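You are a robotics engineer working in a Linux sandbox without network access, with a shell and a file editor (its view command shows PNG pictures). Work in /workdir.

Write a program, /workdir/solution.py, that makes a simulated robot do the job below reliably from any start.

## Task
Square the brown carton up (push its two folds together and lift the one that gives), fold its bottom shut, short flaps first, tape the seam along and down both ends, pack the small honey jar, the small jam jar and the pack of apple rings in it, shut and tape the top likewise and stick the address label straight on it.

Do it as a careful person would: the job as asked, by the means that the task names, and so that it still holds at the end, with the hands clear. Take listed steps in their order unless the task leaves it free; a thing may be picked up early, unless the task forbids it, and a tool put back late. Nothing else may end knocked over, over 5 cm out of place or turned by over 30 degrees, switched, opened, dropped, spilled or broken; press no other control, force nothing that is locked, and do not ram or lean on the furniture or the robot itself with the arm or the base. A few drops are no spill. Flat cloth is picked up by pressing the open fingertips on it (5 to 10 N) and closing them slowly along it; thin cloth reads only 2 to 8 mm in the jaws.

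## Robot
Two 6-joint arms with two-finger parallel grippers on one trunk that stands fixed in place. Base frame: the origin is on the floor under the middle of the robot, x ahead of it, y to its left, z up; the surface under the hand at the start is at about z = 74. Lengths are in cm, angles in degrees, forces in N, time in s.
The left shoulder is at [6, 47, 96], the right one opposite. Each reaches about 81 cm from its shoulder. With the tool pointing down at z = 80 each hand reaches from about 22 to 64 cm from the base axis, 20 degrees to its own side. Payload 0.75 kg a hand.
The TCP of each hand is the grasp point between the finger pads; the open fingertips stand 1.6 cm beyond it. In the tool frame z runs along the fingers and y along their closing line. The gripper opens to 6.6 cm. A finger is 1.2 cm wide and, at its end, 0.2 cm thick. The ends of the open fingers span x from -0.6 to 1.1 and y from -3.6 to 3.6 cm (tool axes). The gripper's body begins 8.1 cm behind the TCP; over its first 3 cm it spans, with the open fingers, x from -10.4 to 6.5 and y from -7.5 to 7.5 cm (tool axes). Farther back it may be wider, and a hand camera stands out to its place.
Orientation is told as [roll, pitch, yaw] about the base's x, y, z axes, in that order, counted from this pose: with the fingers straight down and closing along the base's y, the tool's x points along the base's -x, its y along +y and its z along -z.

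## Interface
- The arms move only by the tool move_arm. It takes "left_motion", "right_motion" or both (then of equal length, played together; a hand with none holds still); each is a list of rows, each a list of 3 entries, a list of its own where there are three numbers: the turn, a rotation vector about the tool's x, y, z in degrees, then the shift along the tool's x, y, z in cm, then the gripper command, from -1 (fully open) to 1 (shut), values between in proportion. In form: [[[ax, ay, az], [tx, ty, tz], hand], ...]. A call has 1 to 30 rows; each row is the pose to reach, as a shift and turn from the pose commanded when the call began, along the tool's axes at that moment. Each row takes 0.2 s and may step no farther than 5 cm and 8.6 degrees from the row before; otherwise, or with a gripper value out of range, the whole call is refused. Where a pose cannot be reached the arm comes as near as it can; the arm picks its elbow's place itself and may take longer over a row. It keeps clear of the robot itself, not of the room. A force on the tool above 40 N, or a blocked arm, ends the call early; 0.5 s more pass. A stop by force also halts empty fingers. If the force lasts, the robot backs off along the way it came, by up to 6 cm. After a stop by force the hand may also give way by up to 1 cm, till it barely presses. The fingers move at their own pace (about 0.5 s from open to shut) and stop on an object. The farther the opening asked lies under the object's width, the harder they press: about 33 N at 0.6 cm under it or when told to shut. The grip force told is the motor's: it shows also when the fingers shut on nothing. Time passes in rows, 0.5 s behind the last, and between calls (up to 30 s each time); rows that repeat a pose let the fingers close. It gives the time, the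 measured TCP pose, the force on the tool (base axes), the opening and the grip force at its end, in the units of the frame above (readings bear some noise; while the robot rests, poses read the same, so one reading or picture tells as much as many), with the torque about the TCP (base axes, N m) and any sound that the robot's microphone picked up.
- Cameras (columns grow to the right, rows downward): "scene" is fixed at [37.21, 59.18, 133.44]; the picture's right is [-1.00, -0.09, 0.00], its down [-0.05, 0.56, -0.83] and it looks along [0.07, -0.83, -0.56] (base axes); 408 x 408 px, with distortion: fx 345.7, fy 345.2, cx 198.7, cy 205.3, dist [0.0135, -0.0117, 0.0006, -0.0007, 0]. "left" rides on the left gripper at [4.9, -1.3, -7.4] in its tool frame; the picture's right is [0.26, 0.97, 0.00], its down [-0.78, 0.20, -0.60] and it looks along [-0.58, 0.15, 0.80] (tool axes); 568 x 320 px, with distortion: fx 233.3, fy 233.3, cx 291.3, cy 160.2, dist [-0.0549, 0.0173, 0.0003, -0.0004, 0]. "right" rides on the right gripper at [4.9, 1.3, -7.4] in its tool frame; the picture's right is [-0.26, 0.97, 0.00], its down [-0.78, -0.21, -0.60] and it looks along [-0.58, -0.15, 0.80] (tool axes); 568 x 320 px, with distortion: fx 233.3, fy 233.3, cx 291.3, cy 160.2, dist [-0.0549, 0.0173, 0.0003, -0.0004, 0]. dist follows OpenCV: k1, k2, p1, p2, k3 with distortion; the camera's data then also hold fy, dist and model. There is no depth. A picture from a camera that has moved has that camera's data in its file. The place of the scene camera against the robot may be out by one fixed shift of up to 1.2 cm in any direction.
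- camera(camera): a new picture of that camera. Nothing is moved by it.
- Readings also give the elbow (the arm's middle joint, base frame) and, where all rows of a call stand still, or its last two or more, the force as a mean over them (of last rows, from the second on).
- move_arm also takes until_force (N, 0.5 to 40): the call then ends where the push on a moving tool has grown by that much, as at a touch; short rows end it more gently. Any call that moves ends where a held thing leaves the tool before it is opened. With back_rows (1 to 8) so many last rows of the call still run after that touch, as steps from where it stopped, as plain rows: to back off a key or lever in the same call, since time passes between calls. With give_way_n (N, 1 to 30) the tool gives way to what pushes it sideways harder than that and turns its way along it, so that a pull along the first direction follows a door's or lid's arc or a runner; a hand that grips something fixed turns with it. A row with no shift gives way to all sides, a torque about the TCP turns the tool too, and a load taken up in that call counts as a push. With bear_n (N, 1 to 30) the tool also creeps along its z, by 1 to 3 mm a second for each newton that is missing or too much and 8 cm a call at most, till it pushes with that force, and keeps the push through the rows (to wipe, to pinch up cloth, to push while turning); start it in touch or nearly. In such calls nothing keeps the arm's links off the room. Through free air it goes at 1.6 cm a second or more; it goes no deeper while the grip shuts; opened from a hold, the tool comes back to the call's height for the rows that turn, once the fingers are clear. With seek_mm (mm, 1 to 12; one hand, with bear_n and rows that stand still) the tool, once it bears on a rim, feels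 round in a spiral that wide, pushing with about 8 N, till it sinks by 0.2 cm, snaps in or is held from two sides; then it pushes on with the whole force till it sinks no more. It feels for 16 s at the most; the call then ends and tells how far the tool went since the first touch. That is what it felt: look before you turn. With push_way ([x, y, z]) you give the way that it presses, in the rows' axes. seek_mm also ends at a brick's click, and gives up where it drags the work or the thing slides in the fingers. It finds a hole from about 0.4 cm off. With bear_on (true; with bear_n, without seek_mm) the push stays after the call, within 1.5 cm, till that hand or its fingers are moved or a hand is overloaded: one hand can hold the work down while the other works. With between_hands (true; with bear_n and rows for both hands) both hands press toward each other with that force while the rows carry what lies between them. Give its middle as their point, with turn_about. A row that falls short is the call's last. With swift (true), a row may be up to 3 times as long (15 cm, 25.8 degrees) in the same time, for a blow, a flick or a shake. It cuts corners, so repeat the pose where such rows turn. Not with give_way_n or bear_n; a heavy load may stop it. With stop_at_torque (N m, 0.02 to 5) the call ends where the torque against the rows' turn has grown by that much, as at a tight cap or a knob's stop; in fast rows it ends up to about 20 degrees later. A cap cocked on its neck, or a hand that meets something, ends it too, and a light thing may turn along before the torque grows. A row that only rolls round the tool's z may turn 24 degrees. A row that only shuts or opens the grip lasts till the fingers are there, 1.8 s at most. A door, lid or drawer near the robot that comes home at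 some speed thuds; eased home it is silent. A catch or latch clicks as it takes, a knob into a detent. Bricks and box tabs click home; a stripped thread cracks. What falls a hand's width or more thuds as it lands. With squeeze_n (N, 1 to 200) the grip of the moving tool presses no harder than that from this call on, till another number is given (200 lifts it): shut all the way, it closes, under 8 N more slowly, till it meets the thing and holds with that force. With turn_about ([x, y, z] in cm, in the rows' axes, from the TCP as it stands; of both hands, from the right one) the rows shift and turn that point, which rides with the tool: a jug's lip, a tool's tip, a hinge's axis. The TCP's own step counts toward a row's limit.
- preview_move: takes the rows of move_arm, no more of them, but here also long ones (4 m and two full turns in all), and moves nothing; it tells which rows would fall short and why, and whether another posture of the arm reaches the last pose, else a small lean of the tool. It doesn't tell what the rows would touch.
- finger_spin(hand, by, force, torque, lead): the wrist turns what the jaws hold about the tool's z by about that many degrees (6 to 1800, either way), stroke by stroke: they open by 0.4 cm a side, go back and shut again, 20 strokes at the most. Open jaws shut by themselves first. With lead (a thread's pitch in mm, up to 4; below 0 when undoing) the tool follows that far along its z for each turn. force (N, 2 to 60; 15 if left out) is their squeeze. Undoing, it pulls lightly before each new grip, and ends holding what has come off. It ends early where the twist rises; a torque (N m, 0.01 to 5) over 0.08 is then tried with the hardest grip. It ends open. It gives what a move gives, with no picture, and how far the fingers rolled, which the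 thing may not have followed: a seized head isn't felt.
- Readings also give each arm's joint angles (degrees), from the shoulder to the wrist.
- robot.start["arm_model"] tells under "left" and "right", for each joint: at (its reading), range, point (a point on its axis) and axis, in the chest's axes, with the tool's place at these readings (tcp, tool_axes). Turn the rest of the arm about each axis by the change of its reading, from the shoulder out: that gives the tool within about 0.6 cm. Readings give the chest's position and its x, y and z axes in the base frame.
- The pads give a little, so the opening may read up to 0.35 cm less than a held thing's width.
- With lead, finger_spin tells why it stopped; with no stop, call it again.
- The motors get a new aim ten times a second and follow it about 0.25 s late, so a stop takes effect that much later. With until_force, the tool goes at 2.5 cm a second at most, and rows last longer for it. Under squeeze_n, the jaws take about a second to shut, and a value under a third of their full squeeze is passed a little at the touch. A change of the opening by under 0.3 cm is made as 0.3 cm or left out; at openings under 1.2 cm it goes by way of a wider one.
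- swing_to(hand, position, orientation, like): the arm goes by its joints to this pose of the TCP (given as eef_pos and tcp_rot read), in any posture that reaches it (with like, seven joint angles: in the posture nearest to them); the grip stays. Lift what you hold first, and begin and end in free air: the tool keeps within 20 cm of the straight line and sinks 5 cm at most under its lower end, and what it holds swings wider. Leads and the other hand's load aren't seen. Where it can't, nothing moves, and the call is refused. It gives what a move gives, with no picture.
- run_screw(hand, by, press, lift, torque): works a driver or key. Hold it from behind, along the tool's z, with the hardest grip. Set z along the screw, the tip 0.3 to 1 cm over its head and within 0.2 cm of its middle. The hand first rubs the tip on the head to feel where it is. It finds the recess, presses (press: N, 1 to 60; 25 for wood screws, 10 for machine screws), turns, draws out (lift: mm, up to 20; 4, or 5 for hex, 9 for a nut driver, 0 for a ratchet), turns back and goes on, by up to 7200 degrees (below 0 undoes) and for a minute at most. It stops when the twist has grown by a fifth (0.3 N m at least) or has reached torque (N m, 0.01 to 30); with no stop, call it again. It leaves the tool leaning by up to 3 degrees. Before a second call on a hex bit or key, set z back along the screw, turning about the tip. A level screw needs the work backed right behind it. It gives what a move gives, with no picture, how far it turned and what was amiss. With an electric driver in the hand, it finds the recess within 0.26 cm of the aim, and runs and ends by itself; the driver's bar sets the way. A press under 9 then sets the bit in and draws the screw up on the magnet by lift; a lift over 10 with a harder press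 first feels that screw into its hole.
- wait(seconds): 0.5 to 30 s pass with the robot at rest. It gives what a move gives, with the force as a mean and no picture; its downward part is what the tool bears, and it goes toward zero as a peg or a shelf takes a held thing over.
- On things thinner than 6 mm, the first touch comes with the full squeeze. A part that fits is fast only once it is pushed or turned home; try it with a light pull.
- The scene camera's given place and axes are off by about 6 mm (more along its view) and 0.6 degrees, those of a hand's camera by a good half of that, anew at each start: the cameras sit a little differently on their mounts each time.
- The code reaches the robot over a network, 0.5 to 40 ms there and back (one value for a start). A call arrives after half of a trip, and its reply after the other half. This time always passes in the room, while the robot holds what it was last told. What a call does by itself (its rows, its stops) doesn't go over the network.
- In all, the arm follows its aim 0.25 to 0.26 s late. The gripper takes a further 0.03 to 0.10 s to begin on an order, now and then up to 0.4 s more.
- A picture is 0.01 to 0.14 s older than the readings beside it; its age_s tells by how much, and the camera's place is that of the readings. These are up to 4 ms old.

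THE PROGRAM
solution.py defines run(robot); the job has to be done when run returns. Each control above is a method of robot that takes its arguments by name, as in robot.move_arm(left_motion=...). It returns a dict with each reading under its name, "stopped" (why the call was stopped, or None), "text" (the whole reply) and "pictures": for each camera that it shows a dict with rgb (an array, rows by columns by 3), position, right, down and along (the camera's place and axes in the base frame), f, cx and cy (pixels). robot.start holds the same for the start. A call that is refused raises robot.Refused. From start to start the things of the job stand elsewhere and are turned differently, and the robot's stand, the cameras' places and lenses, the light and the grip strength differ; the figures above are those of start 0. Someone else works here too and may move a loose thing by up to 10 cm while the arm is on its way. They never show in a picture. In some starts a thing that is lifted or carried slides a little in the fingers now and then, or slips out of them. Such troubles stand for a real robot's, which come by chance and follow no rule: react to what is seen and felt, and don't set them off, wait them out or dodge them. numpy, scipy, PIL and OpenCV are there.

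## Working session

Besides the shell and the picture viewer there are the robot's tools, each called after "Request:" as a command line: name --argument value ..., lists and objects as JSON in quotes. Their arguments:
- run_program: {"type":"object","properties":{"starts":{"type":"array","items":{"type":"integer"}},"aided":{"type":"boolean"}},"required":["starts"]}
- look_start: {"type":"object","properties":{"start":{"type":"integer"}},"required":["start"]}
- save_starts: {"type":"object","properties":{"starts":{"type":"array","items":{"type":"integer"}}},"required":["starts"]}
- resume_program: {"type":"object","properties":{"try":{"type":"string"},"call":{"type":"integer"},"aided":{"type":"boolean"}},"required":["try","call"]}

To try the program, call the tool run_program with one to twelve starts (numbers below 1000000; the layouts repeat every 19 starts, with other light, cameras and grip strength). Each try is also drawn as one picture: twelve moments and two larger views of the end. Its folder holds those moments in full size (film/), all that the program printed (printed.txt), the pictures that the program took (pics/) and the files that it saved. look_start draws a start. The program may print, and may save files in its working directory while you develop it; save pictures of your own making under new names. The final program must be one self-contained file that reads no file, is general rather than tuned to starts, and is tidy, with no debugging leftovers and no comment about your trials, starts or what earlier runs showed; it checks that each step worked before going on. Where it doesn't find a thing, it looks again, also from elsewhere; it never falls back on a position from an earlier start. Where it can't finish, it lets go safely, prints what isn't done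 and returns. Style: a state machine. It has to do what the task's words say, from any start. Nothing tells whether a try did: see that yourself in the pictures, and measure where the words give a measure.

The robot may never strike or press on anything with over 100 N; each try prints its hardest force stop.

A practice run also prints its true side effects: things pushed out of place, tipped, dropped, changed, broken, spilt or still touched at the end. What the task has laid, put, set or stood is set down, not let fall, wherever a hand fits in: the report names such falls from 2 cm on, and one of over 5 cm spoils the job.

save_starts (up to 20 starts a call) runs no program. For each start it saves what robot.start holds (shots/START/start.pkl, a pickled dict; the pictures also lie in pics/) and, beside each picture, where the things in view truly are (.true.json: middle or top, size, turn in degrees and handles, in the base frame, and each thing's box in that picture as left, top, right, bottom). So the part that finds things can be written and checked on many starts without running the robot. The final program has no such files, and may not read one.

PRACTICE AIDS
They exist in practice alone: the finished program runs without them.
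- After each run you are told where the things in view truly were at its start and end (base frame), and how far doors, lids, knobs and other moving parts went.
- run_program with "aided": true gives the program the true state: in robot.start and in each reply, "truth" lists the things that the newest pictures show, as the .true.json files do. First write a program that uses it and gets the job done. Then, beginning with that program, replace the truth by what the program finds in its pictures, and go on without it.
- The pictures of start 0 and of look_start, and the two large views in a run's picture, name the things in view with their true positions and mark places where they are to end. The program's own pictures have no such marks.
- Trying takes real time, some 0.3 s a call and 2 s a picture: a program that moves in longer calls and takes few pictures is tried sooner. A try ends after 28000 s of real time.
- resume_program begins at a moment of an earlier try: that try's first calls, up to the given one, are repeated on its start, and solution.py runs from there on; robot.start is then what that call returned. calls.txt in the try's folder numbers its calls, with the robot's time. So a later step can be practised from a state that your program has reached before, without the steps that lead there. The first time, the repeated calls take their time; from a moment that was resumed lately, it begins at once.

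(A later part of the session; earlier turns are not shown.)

```bash
cd /workdir && cat dev/src/e_poses.py dev/src/f_bench.py
```

```text
# ---------------------------------------------------------------- hand poses, in the carton's frame

HALF_OPEN = 4.0


def leaning(lean, toward, camera):
    """Fingers down, then leaned to point toward a direction, with the hand's camera on a given side."""
    return aim(-Z * cos(lean) + toward * sin(lean), camera)


def flank(point, R, back, side=1):
    """The tool pose in which the fingers' narrow edge touches a point some way back from their tips."""
    return pose(point - R @ vec(side * (0.6 + 0.34 * back), 0, TIP - back), R)


def fold_stop(corner, lean, slide=0.0):
    """The left hand as a stop for the fold that stays on the table. It leans away from the rising wall."""
    lean = np.interp(corner, [45, 85], [lean, 42])
    return flank(vec(slide - 16.8, 0, 0.15 + 1.2 * sin(lean) + 0.4 * ramp(corner, 45, 55)), leaning(lean, X, -X), 0, -1)


def fold_lift(corner, slide=0.0):
    """The right hand on the fold that rises."""
    fold = vec(slide + 2.8 + 14 * cos(corner) + CARD * sin(corner), 0, 0.2 + 14.45 * sin(corner))
    R = leaning(np.interp(corner, [8, 30, 85, 105], [26, 20, -22, -25]), -X, X)
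    return flank(fold, R, np.interp(corner, [5, 30], [0, 1.6]), -1)


def flap_pinch(turn):
    """The way in which the right hand takes the uppermost bottom flap of the lying tube."""
    return [tip(vec(0, -6.7, 14.5) - back * rz(turn) @ Y, rz(turn) @ rx(-dip) @ aim(Y, X)) for dip, back in ((25, 7.5), (12, 3.5), (0, 0))]


def flap_edge(hinge, out, angle):
    """The outer corner of a flap's free edge; out is the direction in which its wall faces."""
    return hinge + FLAP * (Z * cos(angle) - out * sin(angle)) + CARD * (out * cos(angle) + Z * sin(angle))


def short_hook(end, angle):
    """The shut right hand hooked over the short flap at an end (1 or -1)."""
    out, lean = X * end, np.interp(angle, [62, 104], [50, 0])
    slope = max(lean + 17, angle)
    point = flap_edge(out * 10 - Z * 0.38, out, angle) + 2.2 * (out * sin(slope) - Z * cos(slope)) + 0.2 * (out * cos(angle) + Z * sin(angle))
    return tip(point, leaning(lean, out, -Y))


def shorts_hold(height, u=-5.0):
    """The open right hand with a fingertip on each short flap."""
    R = leaning(18, -X, -Y)
    return tip(vec(u, -2.8, height) - 3.4 * R[:, 1] * np.sign(R[2, 1]), R)


def long_ramp(side, angle):
    """A shut hand lying across the long flap of a side (1 or -1) like a ramp that wedges it inward."""
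    ahead = unit(vec(side, -side, 0))
    R = leaning(90 - np.interp(angle, [42, 58, 80], [0, 16, 32]), ahead, -Z - ahead)
    return flank(flap_edge(vec(-7.7, 7, 0) if side > 0 else vec(3.5, -7, 0), Y * side, angle), R, 2.2)


def longs_hold(angle):
    """The left hand with a fingertip on each long flap, and its opening."""
    M = tip(vec(-6, 0, 5.1 * cos(angle) + CARD * sin(angle)), aim(X - 1.3 * Z, -Z))
    return M, min(2 * (7 - 5.1 * sin(angle) + CARD * cos(angle)) - 0.4, OPEN)


def side_hold(height, w=5.5):
    """The shut left hand on the top, beside the tape gun's track."""
    return tip(vec(-2, w, height), aim(unit(X - Y) - Z, -Z))


def corner_grip(end, pitch, away=0.0):
    """An open hand astride an upright edge, in the frame of the point that the carton is turned about."""
    inward = end * unit(Y - X)
    return tip(end * vec(8.02, -5.02, 0) - inward * away, aim(inward * cos(pitch) - Z * sin(pitch), Z))


NOSE = vec(14.2, -5.1, 0)  # the gun's roller, in the frame of the gun's middle
GUN_GRIP = tip(vec(-4.4, -1.72, -0.9), aim(-Z, X))
GUN_POINTS = np.vstack([apply(pose((0, 0, -2.9)), part.points[::3]) for part in GUN.parts])


HANGING = vec(55, 0, 0, 0, 0)


def gun_in_hand(seat):
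    """The gun's pose in the tool frame, from the angle by which it has swung down between the fingertips,
    how far it has slid along and across its handle, and its two small turns."""
    hang, along, across, roll, turn = seat
    return about(vec(0, 0, 1.2), -Y, hang) @ inverse(GUN_GRIP) @ twist(vec(along, 0, across, roll, 0, turn))


def gun_at(u, z, tilt):
    """The gun with its roller over the seam; with no tilt it hangs straight down."""
    R = np.column_stack([-Z, X, -Y]) @ rz(tilt)
    return pose(vec(u, 0, z) - R @ NOSE, R)


def grasp(top, yaw, lean, depth):
    """A hand that takes a thing from above, with its fingertips some way below the thing's top."""
    return pose(top, rz(yaw)) @ tip(-depth * Z, ry(lean) @ DOWN)


# For each of the goods: its height, its width in the jaws, the squeeze that it takes, and where it goes in the
# carton: u, w and yaw, the lean of the hand that holds it, and the tilt that keeps that hand off the flaps.
Good = collections.namedtuple("Good", "height width squeeze u w yaw lean tilt")
PACKING = {HONEY.name: Good(6.8, 4.7, 15, -4.6, 3.8, 0, -4, 11),
           JAM.name: Good(6.8, 4.7, 15, -3.7, -1.9, 8, 12, 10.5),
           PACK.name: Good(7.0, 4.5, 8, 3.9, 1.1, -7, 0, -8)}


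def packed_grasp(good):
    """The right hand as it stands a thing on the carton's floor."""
    foot = pose((good.u, good.w, 2.4 * abs(sin(good.tilt)) - 9.05), rz(good.yaw + 90) @ rx(good.tilt))
    return foot @ grasp(good.height * Z, 0, good.lean, 2.2)


# The stages of a stroke with the tape gun: the roller's u and z, the gun's tilt, and the push along u and z.
TO_WALL = [(15, 3, -40, 0, 0), (13, -2.1, -62, 0, 0)]
ON_WALL = [(11.5, -2.1, -62, 0, 0), (11.5, -2.1, -62, -6, 0)]
UP_WALL = [(11.5, -1.5, -68, -5, 4), (11.5, 0.5, -68, -5, 4)]
ONTO_TOP = [(10.3, 2.2, -45, -5, 1), (9.3, 1.7, -25, -4, -4), (7, 1.5, -10, -3, -7), (2, 1.5, -10, -3, -9)]
ALONG_TOP = [(-4, 1.5, 0, -2, -8), (-9.3, 1.5, 25, -1, -7)]
DOWN_WALL = [(-10.8, 1.4, 45, 0, -6), (-11.4, 0.7, 60, 5, -5), (-11.5, 0, 69, 10, -2), (-11.5, -2, 69, 10, -1), (-11.5, -4.3, 64, 10, -1)]
CUT = [(-10.35 - max(1.15, 2.3 * cos(tilt) - 1.3 * sin(tilt)), -4.6, tilt, 4, -2) for tilt in (55, 45, 35, 25)]
AWAY = [(-15, -5, 20, 0, 0), (-16, 8, 0, 0, 0)]

LABEL_SPOT = pose((0, 3.3, CARD))  # in the label's own frame, x runs from its free end to its far end
LABEL_PINCH = tip(vec(-3.3, 0, 0), aim(X * cos(20) - Z * sin(20), Y))  # one finger over and one under the free end


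def label_press(x, height=0.0):
    """The right hand with its fingertips side by side on the label."""
    return tip(vec(x, 0, height + 0.1), leaning(10, -X, X))
# ---------------------------------------------------------------- getting about and finding things

TABLE_TOP = (pose((40, 0, TABLE - 10)), vec(60, 100, 10), 0)
FURNITURE = [(pose((-10, 0, 60)), vec(25, 70, 23.5), 1.6),  # the robot's base
             (pose((70, -12, TABLE), ry(22)) @ pose((10, 0, 15)), vec(10, 36, 20), 0)]  # the placard behind the work
WORK_ZONE = vec(40, -16, 82)

Hold = collections.namedtuple("Hold", "what pose low high")  # what a hand holds, where it took it, and its width


def supported(support, least=25, share=0.55):
    """Whether enough of an outline was found where the model puts it."""
    found, open_view = np.sum(support, axis=0)
    return found >= least and found >= share * open_view


def merit(result):
    """The samples of its outline that a fit has found, less those that it has missed."""
    found, open_view = np.sum(result[2], axis=0)
    return 2 * found - open_view


class Bench:
    """The robot together with what it knows of the things on the table."""

    def __init__(self, robot):
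        self.rig = Rig(robot)
        self.arms = self.rig.arms
        self.eyes = Eyes(self.rig)
        self.perches = {}
        self.places = {}  # of the things, by name
        self.carton = None  # the carton's place as the last step should have left it,
        self.before = None  # and as it was last seen
        self.pictures = []  # in which it was last seen
        self.doubted = None  # its place when a glance last failed to confirm it
        self.lost = set()  # things that have fallen or been moved
        self.holds = {}  # by hand

    @property
    def lying(self):
        return len(self.carton) == 4

    @property
    def frame(self):
        """Of the lying carton the middle as it lay flat, of the standing one the middle of its rim."""
        return planar(*self.carton[:3 if self.lying else 4])

    # ------------------------------------------------------------ room to move

    def solids(self, without=()):
        return FURNITURE + [solid for thing in THINGS if thing.name in self.places and thing not in without
                            for solid in thing.solids(self.places[thing.name])]

    def carton_solids(self):
        return [] if self.carton is None else [carton_solid(carton_model(self.carton))]

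    def room(self, hand, poses, solids, gap=OPEN):
        """The least room that a hand has at some poses; six degrees of reach count as a centimetre."""
        slack = min(self.arms[hand].slack(M) for M in poses) / 6
        return slack if slack < -1 else min(slack, clearance(np.vstack([apply(M, hand_points(gap)) for M in poses]), solids))

    def travel(self, hand, way):
        other = self.arms[HANDS[hand == "left"]]
        M, joints, _ = other.chain(other.q)
        fore = pose((joints[2] + joints[3]) / 2, aim(joints[3] - joints[2], Z + X))
        body = [(M @ pose((-3, 0, -14)), vec(10, 7.5, 6.5), 1), (M @ pose((0, 0, -3)), vec(2, 4, 4.6), 1), (fore, vec(0, 0, 15), 5)]
        self.rig.travel(hand, way, [TABLE_TOP] + self.solids() + self.carton_solids() + body)

    def open_air(self, hand, M, floor=93):
        """Whether a pose is easy to take and well above everything on the table."""
        arm = self.arms[hand]
        q, points = arm.solve(M), apply(M, hand_points())
        return arm.margin(q) > 8 and q[4] > 20 and points[:, 2].min() > floor and 16 < points[:, 0].min() and points[:, 0].max() < 60

    def choose_perches(self, scene):
        """For each idle hand a pose from which it sees the work without hiding it from the scene camera."""
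        zone = cv2.convexHull(scene.project(grid([26, 56], [-38, 0], [TABLE, 91]))[0].astype(np.float32))
        for hand, ys in (("left", (36, 44, 52)), ("right", (-28, -34))):
            arm, options = self.arms[hand], []
            for offset in grid([-20, -10, 0, 10], ys, [22, 30, 38, 46]):
                for roll in heading(offset) + vec(40, 90, 140):
                    M = self.eyes.viewpoint(hand, WORK_ZONE, offset, roll)
                    if self.open_air(hand, M, 98):
                        q = arm.solve(M)
                        pixels = scene.project(np.vstack([arm.body(q), np.linspace(arm.shoulder, arm.chain(q)[1][2], 12)]))[0]
                        inside = vec(*(cv2.pointPolygonTest(zone, (float(u), float(v)), True) for u, v in pixels))
                        options.append((np.maximum(inside + 12, 0).mean() + np.linalg.norm(offset) / 20 + abs(q[[3, 5]]).sum() / 300, M))
            self.perches[hand] = min(options, key=lambda option: option[0])[1]

    def perched(self, hand):
        return np.all(vec(*distance(self.arms[hand].tool, self.perches[hand])) < (5, 12))

    def park(self, *hands):
        for hand in hands:
            if not self.perched(hand):
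                self.travel(hand, [self.perches[hand]])
            if self.arms[hand].jaws != OPEN:
                self.rig.go(hand, jaws=OPEN, hold=1, squeeze_n=200)

    def withdraw(self, hand):
        """Draw an empty hand back and up from whatever it touches."""
        M = self.arms[hand].tool
        if apply(M, hand_points())[:, 2].min() < 96:
            self.rig.go(hand, [M, shifted(backed(M, 2), Z), shifted(backed(M, 5), 8 * Z)], 0, step=1.5)

    # ------------------------------------------------------------ holding

    def miss(self, hand):
        """Where a hand's fingertips are, from where they were sent."""
        arm = self.arms[hand]
        return apply(arm.tool, Z * TIP) - apply(arm.goal, Z * TIP)

    def grip(self, hand, what, squeeze, low, high):
        """Shut a hand on something whose width lies between low and high."""
        self.holds[hand] = Hold(what, self.arms[hand].goal, low, high)
        self.rig.go(hand, jaws=0, hold=6, squeeze_n=squeeze)
        self.check_grip(hand)

    def holding(self, hand):
        return hand in self.holds and self.holds[hand].low <= self.arms[hand].gap <= self.holds[hand].high

    def check_grip(self, hand):
        if not self.holding(hand):
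            raise Trouble(f"the {hand} hand, open by {self.arms[hand].gap} cm, does not hold the {self.holds[hand].what}")

    def release(self, hand, jaws):
        del self.holds[hand]
        self.rig.go(hand, jaws=min(jaws, OPEN), hold=3, squeeze_n=200)

    # ------------------------------------------------------------ looking

    def look(self):
        """Pictures from the scene camera and from each hand that rests on its perch."""
        return [self.eyes.take(eye) for eye in ["scene"] + [hand for hand in HANDS if self.perched(hand)]]

    def views(self, hand, target, count, reach=(34, 44), side=Z):
        """Pictures of a target's side from postures that differ as much as they can."""
        arm, options = self.arms[hand], []
        floor = 93 if self.carton is None or self.lying and self.carton[3] < 20 else 102
        for _ in range(900):
            offset = rz(self.eyes.chance.uniform(0, 360)) @ ry(self.eyes.chance.uniform(0, 45)) @ Z * self.eyes.chance.uniform(*reach)
            M = self.eyes.viewpoint(hand, target, offset, self.eyes.chance.uniform(0, 360))
            if unit(offset) @ side > 0.4 and self.open_air(hand, M, floor):
                options.append((M, arm.solve(M) * (2, 1, 1, 1, 1.5, 0.4)))
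        chosen = options[:1]
        while 0 < len(chosen) < count:
            chosen.append(max(options, key=lambda option: min(np.linalg.norm(option[1] - q) for _, q in chosen)))
        pictures = []
        for M, _ in sorted(chosen, key=lambda option: option[1][5]):
            self.travel(hand, [M])
            pictures.append(self.eyes.take(hand))
        return pictures

    def find_flat(self, pictures):
        """The place of the flat carton, or None."""
        place, _, support = max((fit(CARTON, lying_carton, place, (3, 3, 8), pictures, reaches=(22, 14, 9, 6, 4, 3))
                                 for place in search(CARTON, lying_carton, ((30, 66), (-40, 10)), range(-150, -29, 10), pictures)), key=merit)
        return place if supported(support, 50) else None

    def fit_carton(self, guess):
        if len(guess) == 4:
            return fit(CARTON, lying_carton, guess, (2, 2, 5, 10), self.pictures)
        guess = np.r_[guess[:3], RIM_ON_BOTTOM if on_bottom(guess) else RIM_ON_FLAPS, guess[4:]]
        return fit(CARTON, standing_carton, guess, (2, 2, 5, 0.15, 3, 10, 10, 10, 10), self.pictures)

    def find_carton(self):
        """Renew the carton's place: it is as the last step should have left it, or as before, or somewhere around."""
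        self.pictures = self.look()
        guesses = [self.carton] + ([] if np.array_equal(self.carton, self.before) else [self.before])
        best = max(map(self.fit_carton, guesses), key=merit)
        if not supported(best[2], share=0.7):
            guesses += [np.r_[guess[:3], corner] for guess in guesses[:1] if len(guess) == 4 for corner in (2, 25, 50, 90) if abs(corner - guess[3]) > 12]
            starts = [np.r_[start, guess[3:]] for guess in guesses
                      for start in search(CARTON, lambda place: carton_model(np.r_[place, guess[3:]]), [(middle - 15, middle + 15) for middle in guess[:2]],
                                          guess[2] + np.arange(-90, 90, 15), self.pictures, 2)]
            best = max(best, *map(self.fit_carton, starts), key=merit)
        if not supported(best[2]):
            raise Trouble("the carton is not found")
        place = best[0]
        if len(place) > 4 and not -160 < place[2] < 20:
            place = np.r_[place[:2], wrap(place[2] + 70, 180) - 70, place[3:5], np.roll(place[5:], 2)]
        self.carton, self.before = place, place.copy()

    def confirm_carton(self, leeway=1.2):
        """See by a glance that the carton is as it should be. A doubt that a good look has laid to rest is not raised again."""
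        self.pictures = self.look()
        place, _, support = self.fit_carton(self.carton)
        off = np.any(abs(place - self.carton)[:4] > vec(1, 1, 4, 6) * leeway) or not supported(support, 0, 0.45)
        known = self.doubted is not None and len(self.doubted) == len(place) and np.all(abs(self.doubted - self.carton)[:4] < (0.7, 0.7, 2, 5))
        if off and support[:, 1].sum() > 40 and not known:
            self.doubted = self.carton.copy()
            raise Trouble("the carton is not as it should be")

    def approach(self, hand, way):
        """Bring a hand to the start of a way at the carton, which may have been moved meanwhile."""
        self.travel(hand, way)
        self.confirm_carton()

    def gone(self, thing):
        """Whether the latest pictures show that a thing is no longer at its place."""
        place = self.places[thing.name]
        edges = [find_edges(picture, thing.parts, thing.model(place), 3) for picture in self.unhidden(self.pictures, place)]
        found, open_view = (sum(e[key].sum() for e in edges) for key in ("found", "open_view"))
        return open_view >= 25 and found < 0.5 * open_view

    def unhidden(self, pictures, place):
        """Those pictures in which the carton does not stand in the way to a place."""
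        target = vec(*place[:2], TABLE + 5)
        return [picture for picture in pictures
                if not self.carton_solids() or clearance(np.linspace(target, picture.pose[:3, 3], 40), self.carton_solids()) > 1.5]

    def refine(self, thing, place, pictures, spread=(1.5, 1.5, 10, 0.4), reaches=(9, 6, 4, 3, 3)):
        """The thing's place near the given one, how well the pictures show it there, and their support."""
        pictures = self.unhidden(pictures, place) or pictures
        place, _, support = fit(thing.parts, thing.model, place, spread, pictures, reaches=reaches)
        alike = np.mean([likeness(picture, thing.parts, thing.model(place), np.zeros((1, 3))) for picture in pictures])
        return place, max(alike, 0) * support[:, 0].sum(), support

    def best_match(self, thing, zone, pictures):
        """The place in a zone at which the pictures best show a thing, and how well they do. No two goods share a place."""
        taken = [self.places[other.name][:2] for other in GOODS
                 if thing in GOODS and other is not thing and other.name in self.places and other.name not in self.lost]

        def best(starts):
            options = (self.refine(thing, np.r_[start, thing.foot], pictures) for start in starts)
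            return max(((place, quality * all(np.linalg.norm(place[:2] - spot) > 4 for spot in taken)) for place, quality, _ in options),
                       key=lambda option: option[1])

        place = best(search(thing.parts, thing.model, zone, thing.yaws, pictures, 3 + len(taken)))[0]
        return best(place[:3] + rz(place[2]) @ shift for shift in (0 * X, 2.5 * X, -2.5 * X, 2.5 * Y, -2.5 * Y))

    def find_things(self, things, hand):
        """Look for things where they were last or where such things stand, then all over the table."""
        missing = list(things)
        for attempt in range(3):
            known = [self.places[thing.name][:2] for thing in missing if thing.name in self.places]
            target = np.mean(known or np.transpose(missing[0].zone), axis=0)
            pictures = [self.eyes.take("scene")] + self.views(hand, vec(*target, 78), 4, (32 + 4 * attempt, 40 + 4 * attempt))
            for thing in list(missing):
                zone = [(middle - 15, middle + 15) for middle in self.places[thing.name][:2]] if thing.name in self.places else thing.zone
                place, quality = self.best_match(thing, WHOLE_TABLE if attempt == 2 else zone, pictures)
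                if quality > thing.quality:
                    self.places[thing.name] = place
                    self.lost.discard(thing.name)
                    missing.remove(thing)
            self.park(hand)
            if not missing:
                return
        raise Trouble("not found: " + ", ".join(thing.name for thing in missing))

    def close_look(self, thing, hand):
        """Renew a thing's place from the hand that hovers over it. Returns by how much that moves it."""
        before = self.places[thing.name]
        pictures = [self.eyes.take("scene"), self.eyes.take(hand)]
        place, _, support = self.refine(thing, before, pictures, (1, 1, 5, 0.1), (14, 9, 6, 4, 3))
        if not supported(support[-1:], 12):
            self.find_things([thing], hand)
            raise Trouble(f"the {thing.name} had to be looked for anew")
        self.places[thing.name] = place
        return planar(*place) @ inverse(planar(*before))

    def tape_seen(self):
        """For spots along the tape's track, from the near wall over the top to the far wall: whether they differ from the card beside them."""
        track = np.r_[-13.3, -11.6, np.linspace(-9, 9, 10), 11.6, 13.3]
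        u = np.clip(track, -10.35, 10.35)
        spots = np.stack(np.broadcast_arrays(u[:, None], vec(-4.2, -1, 1, 4.2), (CARD + abs(u) - abs(track))[:, None]), -1)
        normals = np.where((abs(track) > 10.35)[:, None], np.sign(u)[:, None] * X, Z)
        contrast = np.zeros(len(track))
        for picture in self.pictures:
            pixels, seen = picture.project(apply(self.frame, spots))
            rays = apply(inverse(self.frame), picture.pose[:3, 3]) - spots[:, 0]
            facing = (rays * normals).sum(1) > 0.12 * np.linalg.norm(rays, axis=1)
            light = np.log(picture.sample(picture.rgb, pixels) + 5)
            light -= light.mean(2, keepdims=True)
            differences = np.linalg.norm(light[:, [1, 2]] - light[:, [0, 3]], axis=2).min(1)
            contrast = np.maximum(contrast, differences * (facing & seen.all(1) & (picture.share("dark", pixels).max(1) < 0.5)))
        return contrast
```

```bash
cd /workdir && sed -n 1,340p dev/src/g_job.py
```

```text
# ---------------------------------------------------------------- the job

FLAT = grid(np.linspace(-17, 17, 18), np.linspace(-12, 12, 13), [0.5])
GUN_ASIDE = -50  # the y at which the tape gun is out of the flat carton's way
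STEPS = ("the carton is not squared up", "its bottom is not taped shut", "the goods are not all packed", "its top is not taped shut",
         "the label is not stuck on")
MOST_VISITS = collections.defaultdict(lambda: 8, assess=90, recover=16, align=24, choose_good=30, hand_over=12, put_in=12, take_stock=16, fold_short=14, survey=4)


class Job(Bench):
    """The state machine. Each state is a method that returns the name of the next one."""

    def __init__(self, robot):
        super().__init__(robot)
        self.visits = collections.Counter()
        self.spot = None  # where the standing carton is worked on
        self.gun_home = None
        self.gun_held = gun_in_hand(HANGING)
        self.strips = 0  # laid on the side that is up
        self.taped = 0  # sides
        self.good = None  # the one that is being packed
        self.packed = []
        self.doubts = collections.Counter()  # how often each thing has seemed to be gone

    def run(self):
        state = "survey"
        while state != "done":
            state = self.step(state)

    def step(self, state):
        self.visits[state] += 1
        if self.visits[state] > MOST_VISITS[state]:
            print(f"{state}: tried too often")
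            return "give_up"
        try:
            return getattr(self, state)()
        except Exception as trouble:
            print(f"{state}: {trouble}")
            return "recover"

    def assess(self):
        """Look at the carton and choose the step that it needs next."""
        if self.carton is None:
            return "survey"
        if self.gun_home is None or self.lost:
            return "take_stock"
        self.find_carton()
        self.lost = {thing.name for thing in (GUN, FEEDER, *GOODS) if thing.name in self.places and self.doubts[thing.name] < 3 and self.gone(thing)}
        if self.lost:
            self.doubts.update(self.lost)
            return "take_stock"
        if self.lying:
            return "stand_up" if self.carton[3] > 82 else "align"
        upright = on_bottom(self.carton)
        if self.taped > upright:
            return "take_label" if upright else "turn_over"
        packing = upright and len(self.packed) < len(GOODS)
        if self.carton[NEAR_LONG] < 25 and np.any(abs(self.carton[:3] - self.spot) > vec(1.5, 1.5, 5) * (1 if packing else 1.7)):
            return "turn_round"
        if packing:
            return "choose_good"
        if self.carton[SHORTS].min() < 35:
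            return "fold_short"
        if self.carton[FAR_LONG] < 25:
            return "fold_far_long"
        return "fold_near_long" if self.carton[NEAR_LONG] < 25 else "press_shut"

    def recover(self):
        """After a setback: put back what is still held, and draw both hands away."""
        for hand, hold in list(self.holds.items()):
            if not self.holding(hand):
                if hold.what in self.places:
                    self.places[hold.what] = np.r_[self.arms[hand].tool[:2, 3], self.places[hold.what][2:]]
                    self.lost.add(hold.what)
                del self.holds[hand]
            elif hold.what == GUN.name:
                return "return_gun"
            else:
                self.put_back(hand)
        for hand in HANDS:
            self.withdraw(hand)
        if self.perches:
            self.park(*HANDS)
        return "assess"

    def put_back(self, hand):
        """Set what a hand holds down where the hand took it."""
        M, here = self.holds[hand].pose, self.arms[hand].tool
        if distance(here, M)[0] > 3:
            height = max(here[2, 3], M[2, 3] + 8, 102 if self.holds[hand].what in PACKING else 0)
            self.rig.go(hand, shifted(here, Z * (height - here[2, 3])), 0)
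            self.rig.glide(hand, shifted(M, Z * (height - M[2, 3])))
            self.rig.go(hand, shifted(M, 2 * Z))
        self.rig.go(hand, M, 0, step=0.5)
        self.release(hand, self.arms[hand].gap + 3)

    def give_up(self):
        """Let go of everything as gently as can be, and tell what is not done."""
        for hand in HANDS:
            with contextlib.suppress(Trouble):
                if self.holding(hand):
                    self.lay_gun_down() if self.holds[hand].what == GUN.name else self.put_back(hand)
            with contextlib.suppress(Trouble):
                self.withdraw(hand)
        done = (self.carton is not None and not self.lying, self.taped > 0, len(self.packed) == len(GOODS), self.taped > 1, False)
        print("Not finished:", "; ".join(step for step, is_done in zip(STEPS, done) if not is_done))
        return "done"

    # ------------------------------------------------------------ taking stock

    def survey(self):
        """Learn from views of the flat carton what the arms and cameras are off by."""
        self.choose_perches(self.eyes.take("scene"))
        self.park(*HANDS)
        pictures = self.look()
        place = next((place for place in (self.find_flat([picture]) for picture in pictures) if place is not None), None)
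        if place is None:
            raise Trouble("the carton is not found")
        for hand in HANDS:
            pictures += self.views(hand, vec(*place[:2], TABLE), 8)
            self.park(hand)
        pictures.append(self.eyes.take("scene"))
        place, support = self.eyes.calibrate(CARTON, lying_carton, place, pictures)
        if not supported(support) or not supported(support[-1:]):
            raise Trouble("the views of the carton do not agree")
        self.carton = self.before = np.r_[place, 2]
        return "take_stock"

    def take_stock(self):
        """Find the things that have not been seen yet, have fallen or have been moved."""
        at_home = self.gun_home is None or np.array_equal(self.gun_home, self.places[GUN.name])
        for hand, things in (("right", [GUN]), ("left", [FEEDER, BOARD, PACK, HONEY, JAM])):
            wanted = [thing for thing in things if thing.name in self.lost or thing.name not in [*self.places, *self.packed]]
            if wanted:
                self.find_things(wanted, hand)
        if at_home:
            self.gun_home = self.places[GUN.name]
        return "assess"

    # ------------------------------------------------------------ squaring the carton up

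    def squaring_choices(self, C):
        """For the carton lying at C: the room for the right hand, then the best lean of the left one and the best slide."""
        solids = self.solids()
        yield self.room("right", [C @ fold_lift(2), backed(C @ fold_lift(2, 1), 4)], solids, HALF_OPEN), 0
        room, lean = max((min(self.room("left", [C @ fold_stop(2, lean, slide) for slide in (0, -0.7)], solids, HALF_OPEN), 2)
                          - abs(lean - 20) / 40, lean) for lean in (15, 20, 25))
        yield room, lean
        overbent = apply(C, carton_points(lying_carton((0, 0, 0, 135))))
        yield max((min(self.room("left", [C @ fold_stop(corner, lean, slide * ramp(corner, 45, 85)) for corner in (55, 70, 85)], solids, HALF_OPEN),
                       self.room("right", [C @ fold_lift(corner, slide * ramp(corner, 45, 85)) for corner in (15, 30, 70, 135)], solids, HALF_OPEN),
                       clearance(overbent + slide * C[:3, 0], solids), self.best_pinch(C @ pose((slide - 7, 0, 0)))[0], 2) - slide / 40,
                   slide) for slide in (0, 4, 8, 12))

    def best_pinch(self, T):
        """The room and the way for taking the tube that lies at T by a flap."""
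        ways = [[T @ M for M in flap_pinch(turn)] for turn in (0, 15, 30)]
        return max(((min(self.room("right", way, self.solids(), 5.3), 2), way) for way in ways), key=lambda option: option[0])

    def align(self):
        """Slide the flat carton to where both hands have room at its folds."""
        if self.carton[3] > 12 or self.visits["align"] > 5 + 3 * self.visits["square"]:
            return "square"
        C, here, solids = self.frame, self.carton[:3], self.solids()
        columns = [(M, half + 30 * Z, radius) for M, half, radius in solids]
        now = min(clearance(apply(C, FLAT), columns), 0.8)

        def apart(places):
            return 2.5 + 5 * (clearance(np.vstack([apply(planar(*place), FLAT) for place in places]), columns) - now)

        def track(place):
            tracks = ([here + (place - here) * s + bulge * 4 * s * (1 - s) for s in np.linspace(0, 1, 7)] for bulge in grid([0, -3, 3], [0, -2, 2], [0]))
            return max(tracks, key=lambda places: min(apart(places), 2))

        def rooms(place):
            yield apply(planar(*place), grid([-19], [-2, 2], [0]))[:, 0].min() - TABLE_EDGE + 1
            yield apart([place])
            yield from (room for room, _ in self.squaring_choices(planar(*place)))
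            yield apart(track(place))

        places = [here] + [place for place in grid(np.arange(36, 55, 1.5), np.arange(-32, -4, 1.5), range(-120, -29, 6))
                           if np.any(abs(place - here) > (1, 1, 6))]
        target, room = best_of(places, lambda place: 0.02 * np.linalg.norm((place - here) * (1, 1, 0.3)) + 0.7 * (place is not here), rooms, 2)
        if room < 0.8 and self.places[GUN.name][1] > GUN_ASIDE + 5:
            return "clear_gun"
        if target is here:
            return "square"
        contact = apply(C, (2, 0, 2 * CARD))
        ahead, moves = unit((contact - self.arms["right"].shoulder) * (1, 1, 0)), [planar(*place) @ inverse(C) for place in track(target)]
        options = [tip(contact + 0.6 * sin(lean) * Z, leaning(lean, ahead, -ahead)) for lean in (0, 12, 24)]
        M = max(options, key=lambda M: min(self.room("right", [M, moves[-1] @ M], solids), 2))
        way = [D @ M for D in moves]
        pull = way[-1][:3, 3] - M[:3, 3]
        self.approach("right", [backed(M, 9)] + way)
        self.rig.go("right", backed(M, 1.5))
        self.rig.go("right", M, -14 * Z, step=0.5)
        self.rig.go("right", way, -14 * Z + 5 * pull / max(np.linalg.norm(pull), 3), step=1, turn=3, hold=1)
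        self.rig.go("right", [backed(way[-1], 1), backed(way[-1], 9)], 0)
        self.carton = np.r_[target, 2]
        self.park("right")
        return "assess"

    def clear_gun(self):
        """Slide the tape gun aside, out of the carton's way."""
        M = self.grip_gun()
        shift = (GUN_ASIDE - self.places[GUN.name][1]) * Y
        self.rig.go("right", [shifted(M, 0.2 * Z), shifted(M, shift + 0.2 * Z), shifted(M, shift)], step=1, squeeze_n=200)
        self.places[GUN.name] = self.places[GUN.name] + np.r_[shift, 0]
        self.release("right", 4.6)
        self.rig.go("right", shifted(M, shift + 10 * Z))
        self.park("right")
        return "assess"

    def square(self):
        """Push the folds together and lift the right one, with the left hand as a stop."""
        C, start = self.frame, self.carton[3] if self.carton[3] > 8 else 2
        u = C[:3, 0]
        _, lean, slide = (choice for _, choice in self.squaring_choices(C))
        ready = {"left": C @ fold_stop(start, lean, -0.9), "right": C @ fold_lift(start, 1.2)}
        self.travel("left", [backed(ready["left"], 12), ready["left"], C @ fold_stop(85, lean, slide)])
        self.approach("right", [backed(ready["right"], 12), ready["right"], C @ fold_lift(45), C @ fold_lift(138, slide)])
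        self.rig.move({hand: (shifted(backed(M, 0.5), Z), 0, HALF_OPEN) for hand, M in ready.items()})
        self.rig.move({hand: (M, -2 * Z, None) for hand, M in ready.items()}, step=0.5, hold=1, insist=True)
        self.rig.move({"left": (C @ fold_stop(start, lean, 0.1), 2 * u - 2 * Z, None), "right": (C @ fold_lift(start), -5 * u - Z, None)},
                      step=0.4, hold=1, insist=True)
        self.arms["left"].settle()

        def push(corner):
            return np.interp(corner, [8, 17, 24, 32, 45, 75], [19 + 2 * min(self.visits["square"], 4), 15, 11, 8, 6, 4])

        def lift(corners, stops=None, slides=itertools.repeat(0)):
            self.rig.move({"left": (stops, [push(corner) * u / 2 - 2 * Z * (stops is None) for corner in corners], None),
                           "right": ([C @ fold_lift(*stage) for stage in zip(corners, slides)],
                                     [-push(corner) * u - 5 * Z * ramp(corner, 30, 85) for corner in corners], None)}, step=0.4, hold=1, insist=True)
            if abs(self.miss("right") @ u) > 2.5:
                raise Trouble("the carton does not open")

        lift([start])
        C = shifted(C, u * np.clip(self.miss("right") @ u, -2, 1))
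        for corners in ((5, 8, 12), (17, 24, 32, 45)):
            if corners[-1] > start:
                lift([corner for corner in corners if corner > start])
        self.carton[3] = max(start, 45)
        self.confirm_carton(3)
        corners = np.linspace(max(start, 45), 85, 5)
        slides = np.linspace(0, slide, 5)
        stay = self.arms["left"].goal @ inverse(fold_stop(start, lean))
        lift(corners, [stay @ fold_stop(corner, lean, shift) for corner, shift in zip(corners, slides)], slides)
        self.carton += np.r_[slide * u[:2], 0, 85 - self.carton[3]]
        self.confirm_carton(3)
        return "overbend"

    def overbend(self):
        """Bend the tube over so far that it springs back square."""
        C, M = self.arms["right"].goal @ inverse(fold_lift(85)), self.arms["left"].goal
        u = C[:3, 0]
        self.rig.go("right", C @ fold_lift(88), -3 * u - 8 * Z, step=0.5, insist=True)
        self.rig.go("left", [backed(M, 3), shifted(backed(M, 4), 12 * Z), shifted(backed(M, 8), 22 * Z)], 0, insist=True)
        self.rig.go("right", [C @ fold_lift(corner) for corner in (105, 120, 132, 139)], -2 * u - 8 * Z, step=0.5, insist=True)
        self.rig.wait(5)
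        self.rig.go("right", [shifted(C @ fold_lift(corner), u + Z) for corner in (135, 120, 105, 90)] + [backed(C @ fold_lift(85), 12)], 0, step=1.5)
        self.carton[3] = 88
        self.park(*HANDS)
        return "assess"

    def work_spot(self, rim):
        """Where the carton, with its rim at this height, is best folded and taped: x, y and yaw."""
        emptied = GOODS if rim == RIM_ON_BOTTOM else ()
        beside_gun = self.solids((GUN, *emptied))
        solids = beside_gun + GUN.solids(self.gun_home)
        guns = [gun_at(*stage[:3]) for stage in TO_WALL[1:] + UP_WALL[1:] + DOWN_WALL[-2:] + CUT[-1:] + AWAY]
        outline = carton_points(standing_carton(vec(0, 0, 0, rim, 90, 0, 0, 0, 0))) - rim * Z

        def rooms(place):
            F = planar(*place, rim)
            yield clearance(apply(F, outline), self.solids() + solids) - 1
            yield self.room("right", [F @ G @ inverse(self.gun_held) for G in guns], beside_gun, 2.3)
            yield clearance(np.vstack([apply(F @ G, GUN_POINTS) for G in guns]), beside_gun)
            yield self.room("left", [F @ M for M in (long_ramp(1, 0), long_ramp(1, 82), longs_hold(45)[0], longs_hold(90)[0], side_hold(0.6))], solids)
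            yield self.room("right", [F @ M for M in (short_hook(1, 0), short_hook(-1, 0), short_hook(-1, 104), long_ramp(-1, 0), long_ramp(-1, 82))], solids)
            if rim == RIM_ON_FLAPS:
                yield min(self.room(hand, [F @ pose((0, 0, -6)) @ corner_grip(end, 47, away) for away in (0, 4)], solids)
                          for hand, end in zip(HANDS, (-1, 1)))

        places = grid(np.arange(36, 45), np.arange(-26, -7), range(-66, -33, 4))
        return best_of(places, lambda place: 0.03 * np.linalg.norm((place - (39, -17, -50)) * (1, 1, 0.3)), rooms, 2)

    def stand_up(self):
        """Take the tube by a bottom flap and stand it bottom up."""
        C, corner = self.frame, self.carton[3]
        _, way = self.best_pinch(C @ pose((14 * cos(corner) - 7, 0, 14 * sin(corner) - 14)))
        M = way[-1]
        middle = C @ pose((7 * cos(corner) - 7, 0, CARD + 7 * sin(corner)))
        self.spot, _ = self.work_spot(RIM_ON_FLAPS)
        held = inverse(middle) @ M
        lifted = [shifted(M, 5 * Z), shifted(about(M[:3, 3], C[:3, 0], -20) @ M, 13 * Z)]
        down = planar(*self.spot, TABLE + 11.9) @ pose(R=rx(-90)) @ held
        self.approach("right", way + lifted + self.arms["right"].glide_way(lifted[-1], shifted(down, 7 * Z)))
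        self.rig.go("right", way, jaws=5.3, step=1.5, turn=4)
        self.grip("right", "carton", 200, 0.05, 0.8)
        self.rig.go("right", lifted, step=1.5, turn=4)
        self.rig.glide("right", shifted(down, 7 * Z))
        self.rig.go("right", shifted(down, 2 * Z))
        self.rig.go("right", down, step=0.5)
        self.carton = np.r_[self.spot, RIM_ON_FLAPS, 180 - corner, np.zeros(4)]
        self.release("right", 4.5)
        self.rig.go("right", shifted(down, 9 * Z))
        self.park("right")
        return "assess"

    # ------------------------------------------------------------ shutting one side

    def fold_short(self):
        """Hook a short flap that still stands and bend it well over."""
        F, end, angles = self.frame, 1 if self.carton[FAR_SHORT] < 35 else -1, np.linspace(0, 104, 18)
        way = [F @ short_hook(end, angle) for angle in angles]
        self.approach("right", [shifted(way[0], 6 * Z)] + way[::6])
        self.rig.go("right", shifted(way[0], Z), jaws=0, hold=1)
        self.rig.go("right", way[0], -9 * Z, step=0.5)
        self.rig.go("right", way, [-Z * np.interp(angle, [10, 55, 85], [10, 9, 3]) - 2 * end * cos(angle) * F[:3, 0] for angle in angles], step=0.5)
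        self.rig.wait(3)
        self.rig.go("right", shifted(way[-1], 13 * Z), 0)
        self.carton[FAR_SHORT if end > 0 else NEAR_SHORT] = 55
        self.park("right")
        return "assess"

    def wedge(self, hand, side):
        """Lay a hand across a long flap and wedge that inward. Returns the way back."""
        F, angles = self.frame, np.linspace(0, 82, 21)
        way = [F @ long_ramp(side, angle) for angle in angles]
        back = -way[0][:3, 2]
        self.travel(hand, [shifted(way[0], 4 * back + 6 * Z)] + way[::5])
        if hand == "right":
            self.confirm_carton()
        self.rig.go(hand, shifted(way[0], 1.2 * Z), jaws=0, hold=1)
        self.rig.go(hand, way[0], -8 * Z, step=0.5)
        self.rig.go(hand, way, [-Z * np.interp(angle, [30, 70], [11, 6]) - 2 * side * cos(angle) * F[:3, 1] for angle in angles], step=0.5)
        self.carton[SHORTS] = 84
        self.carton[FAR_LONG if side > 0 else NEAR_LONG] = 46
        return [shifted(way[i], 1.5 * Z) for i in (16, 12, 8)] + [shifted(way[8], 7 * back + 7 * Z)]
```

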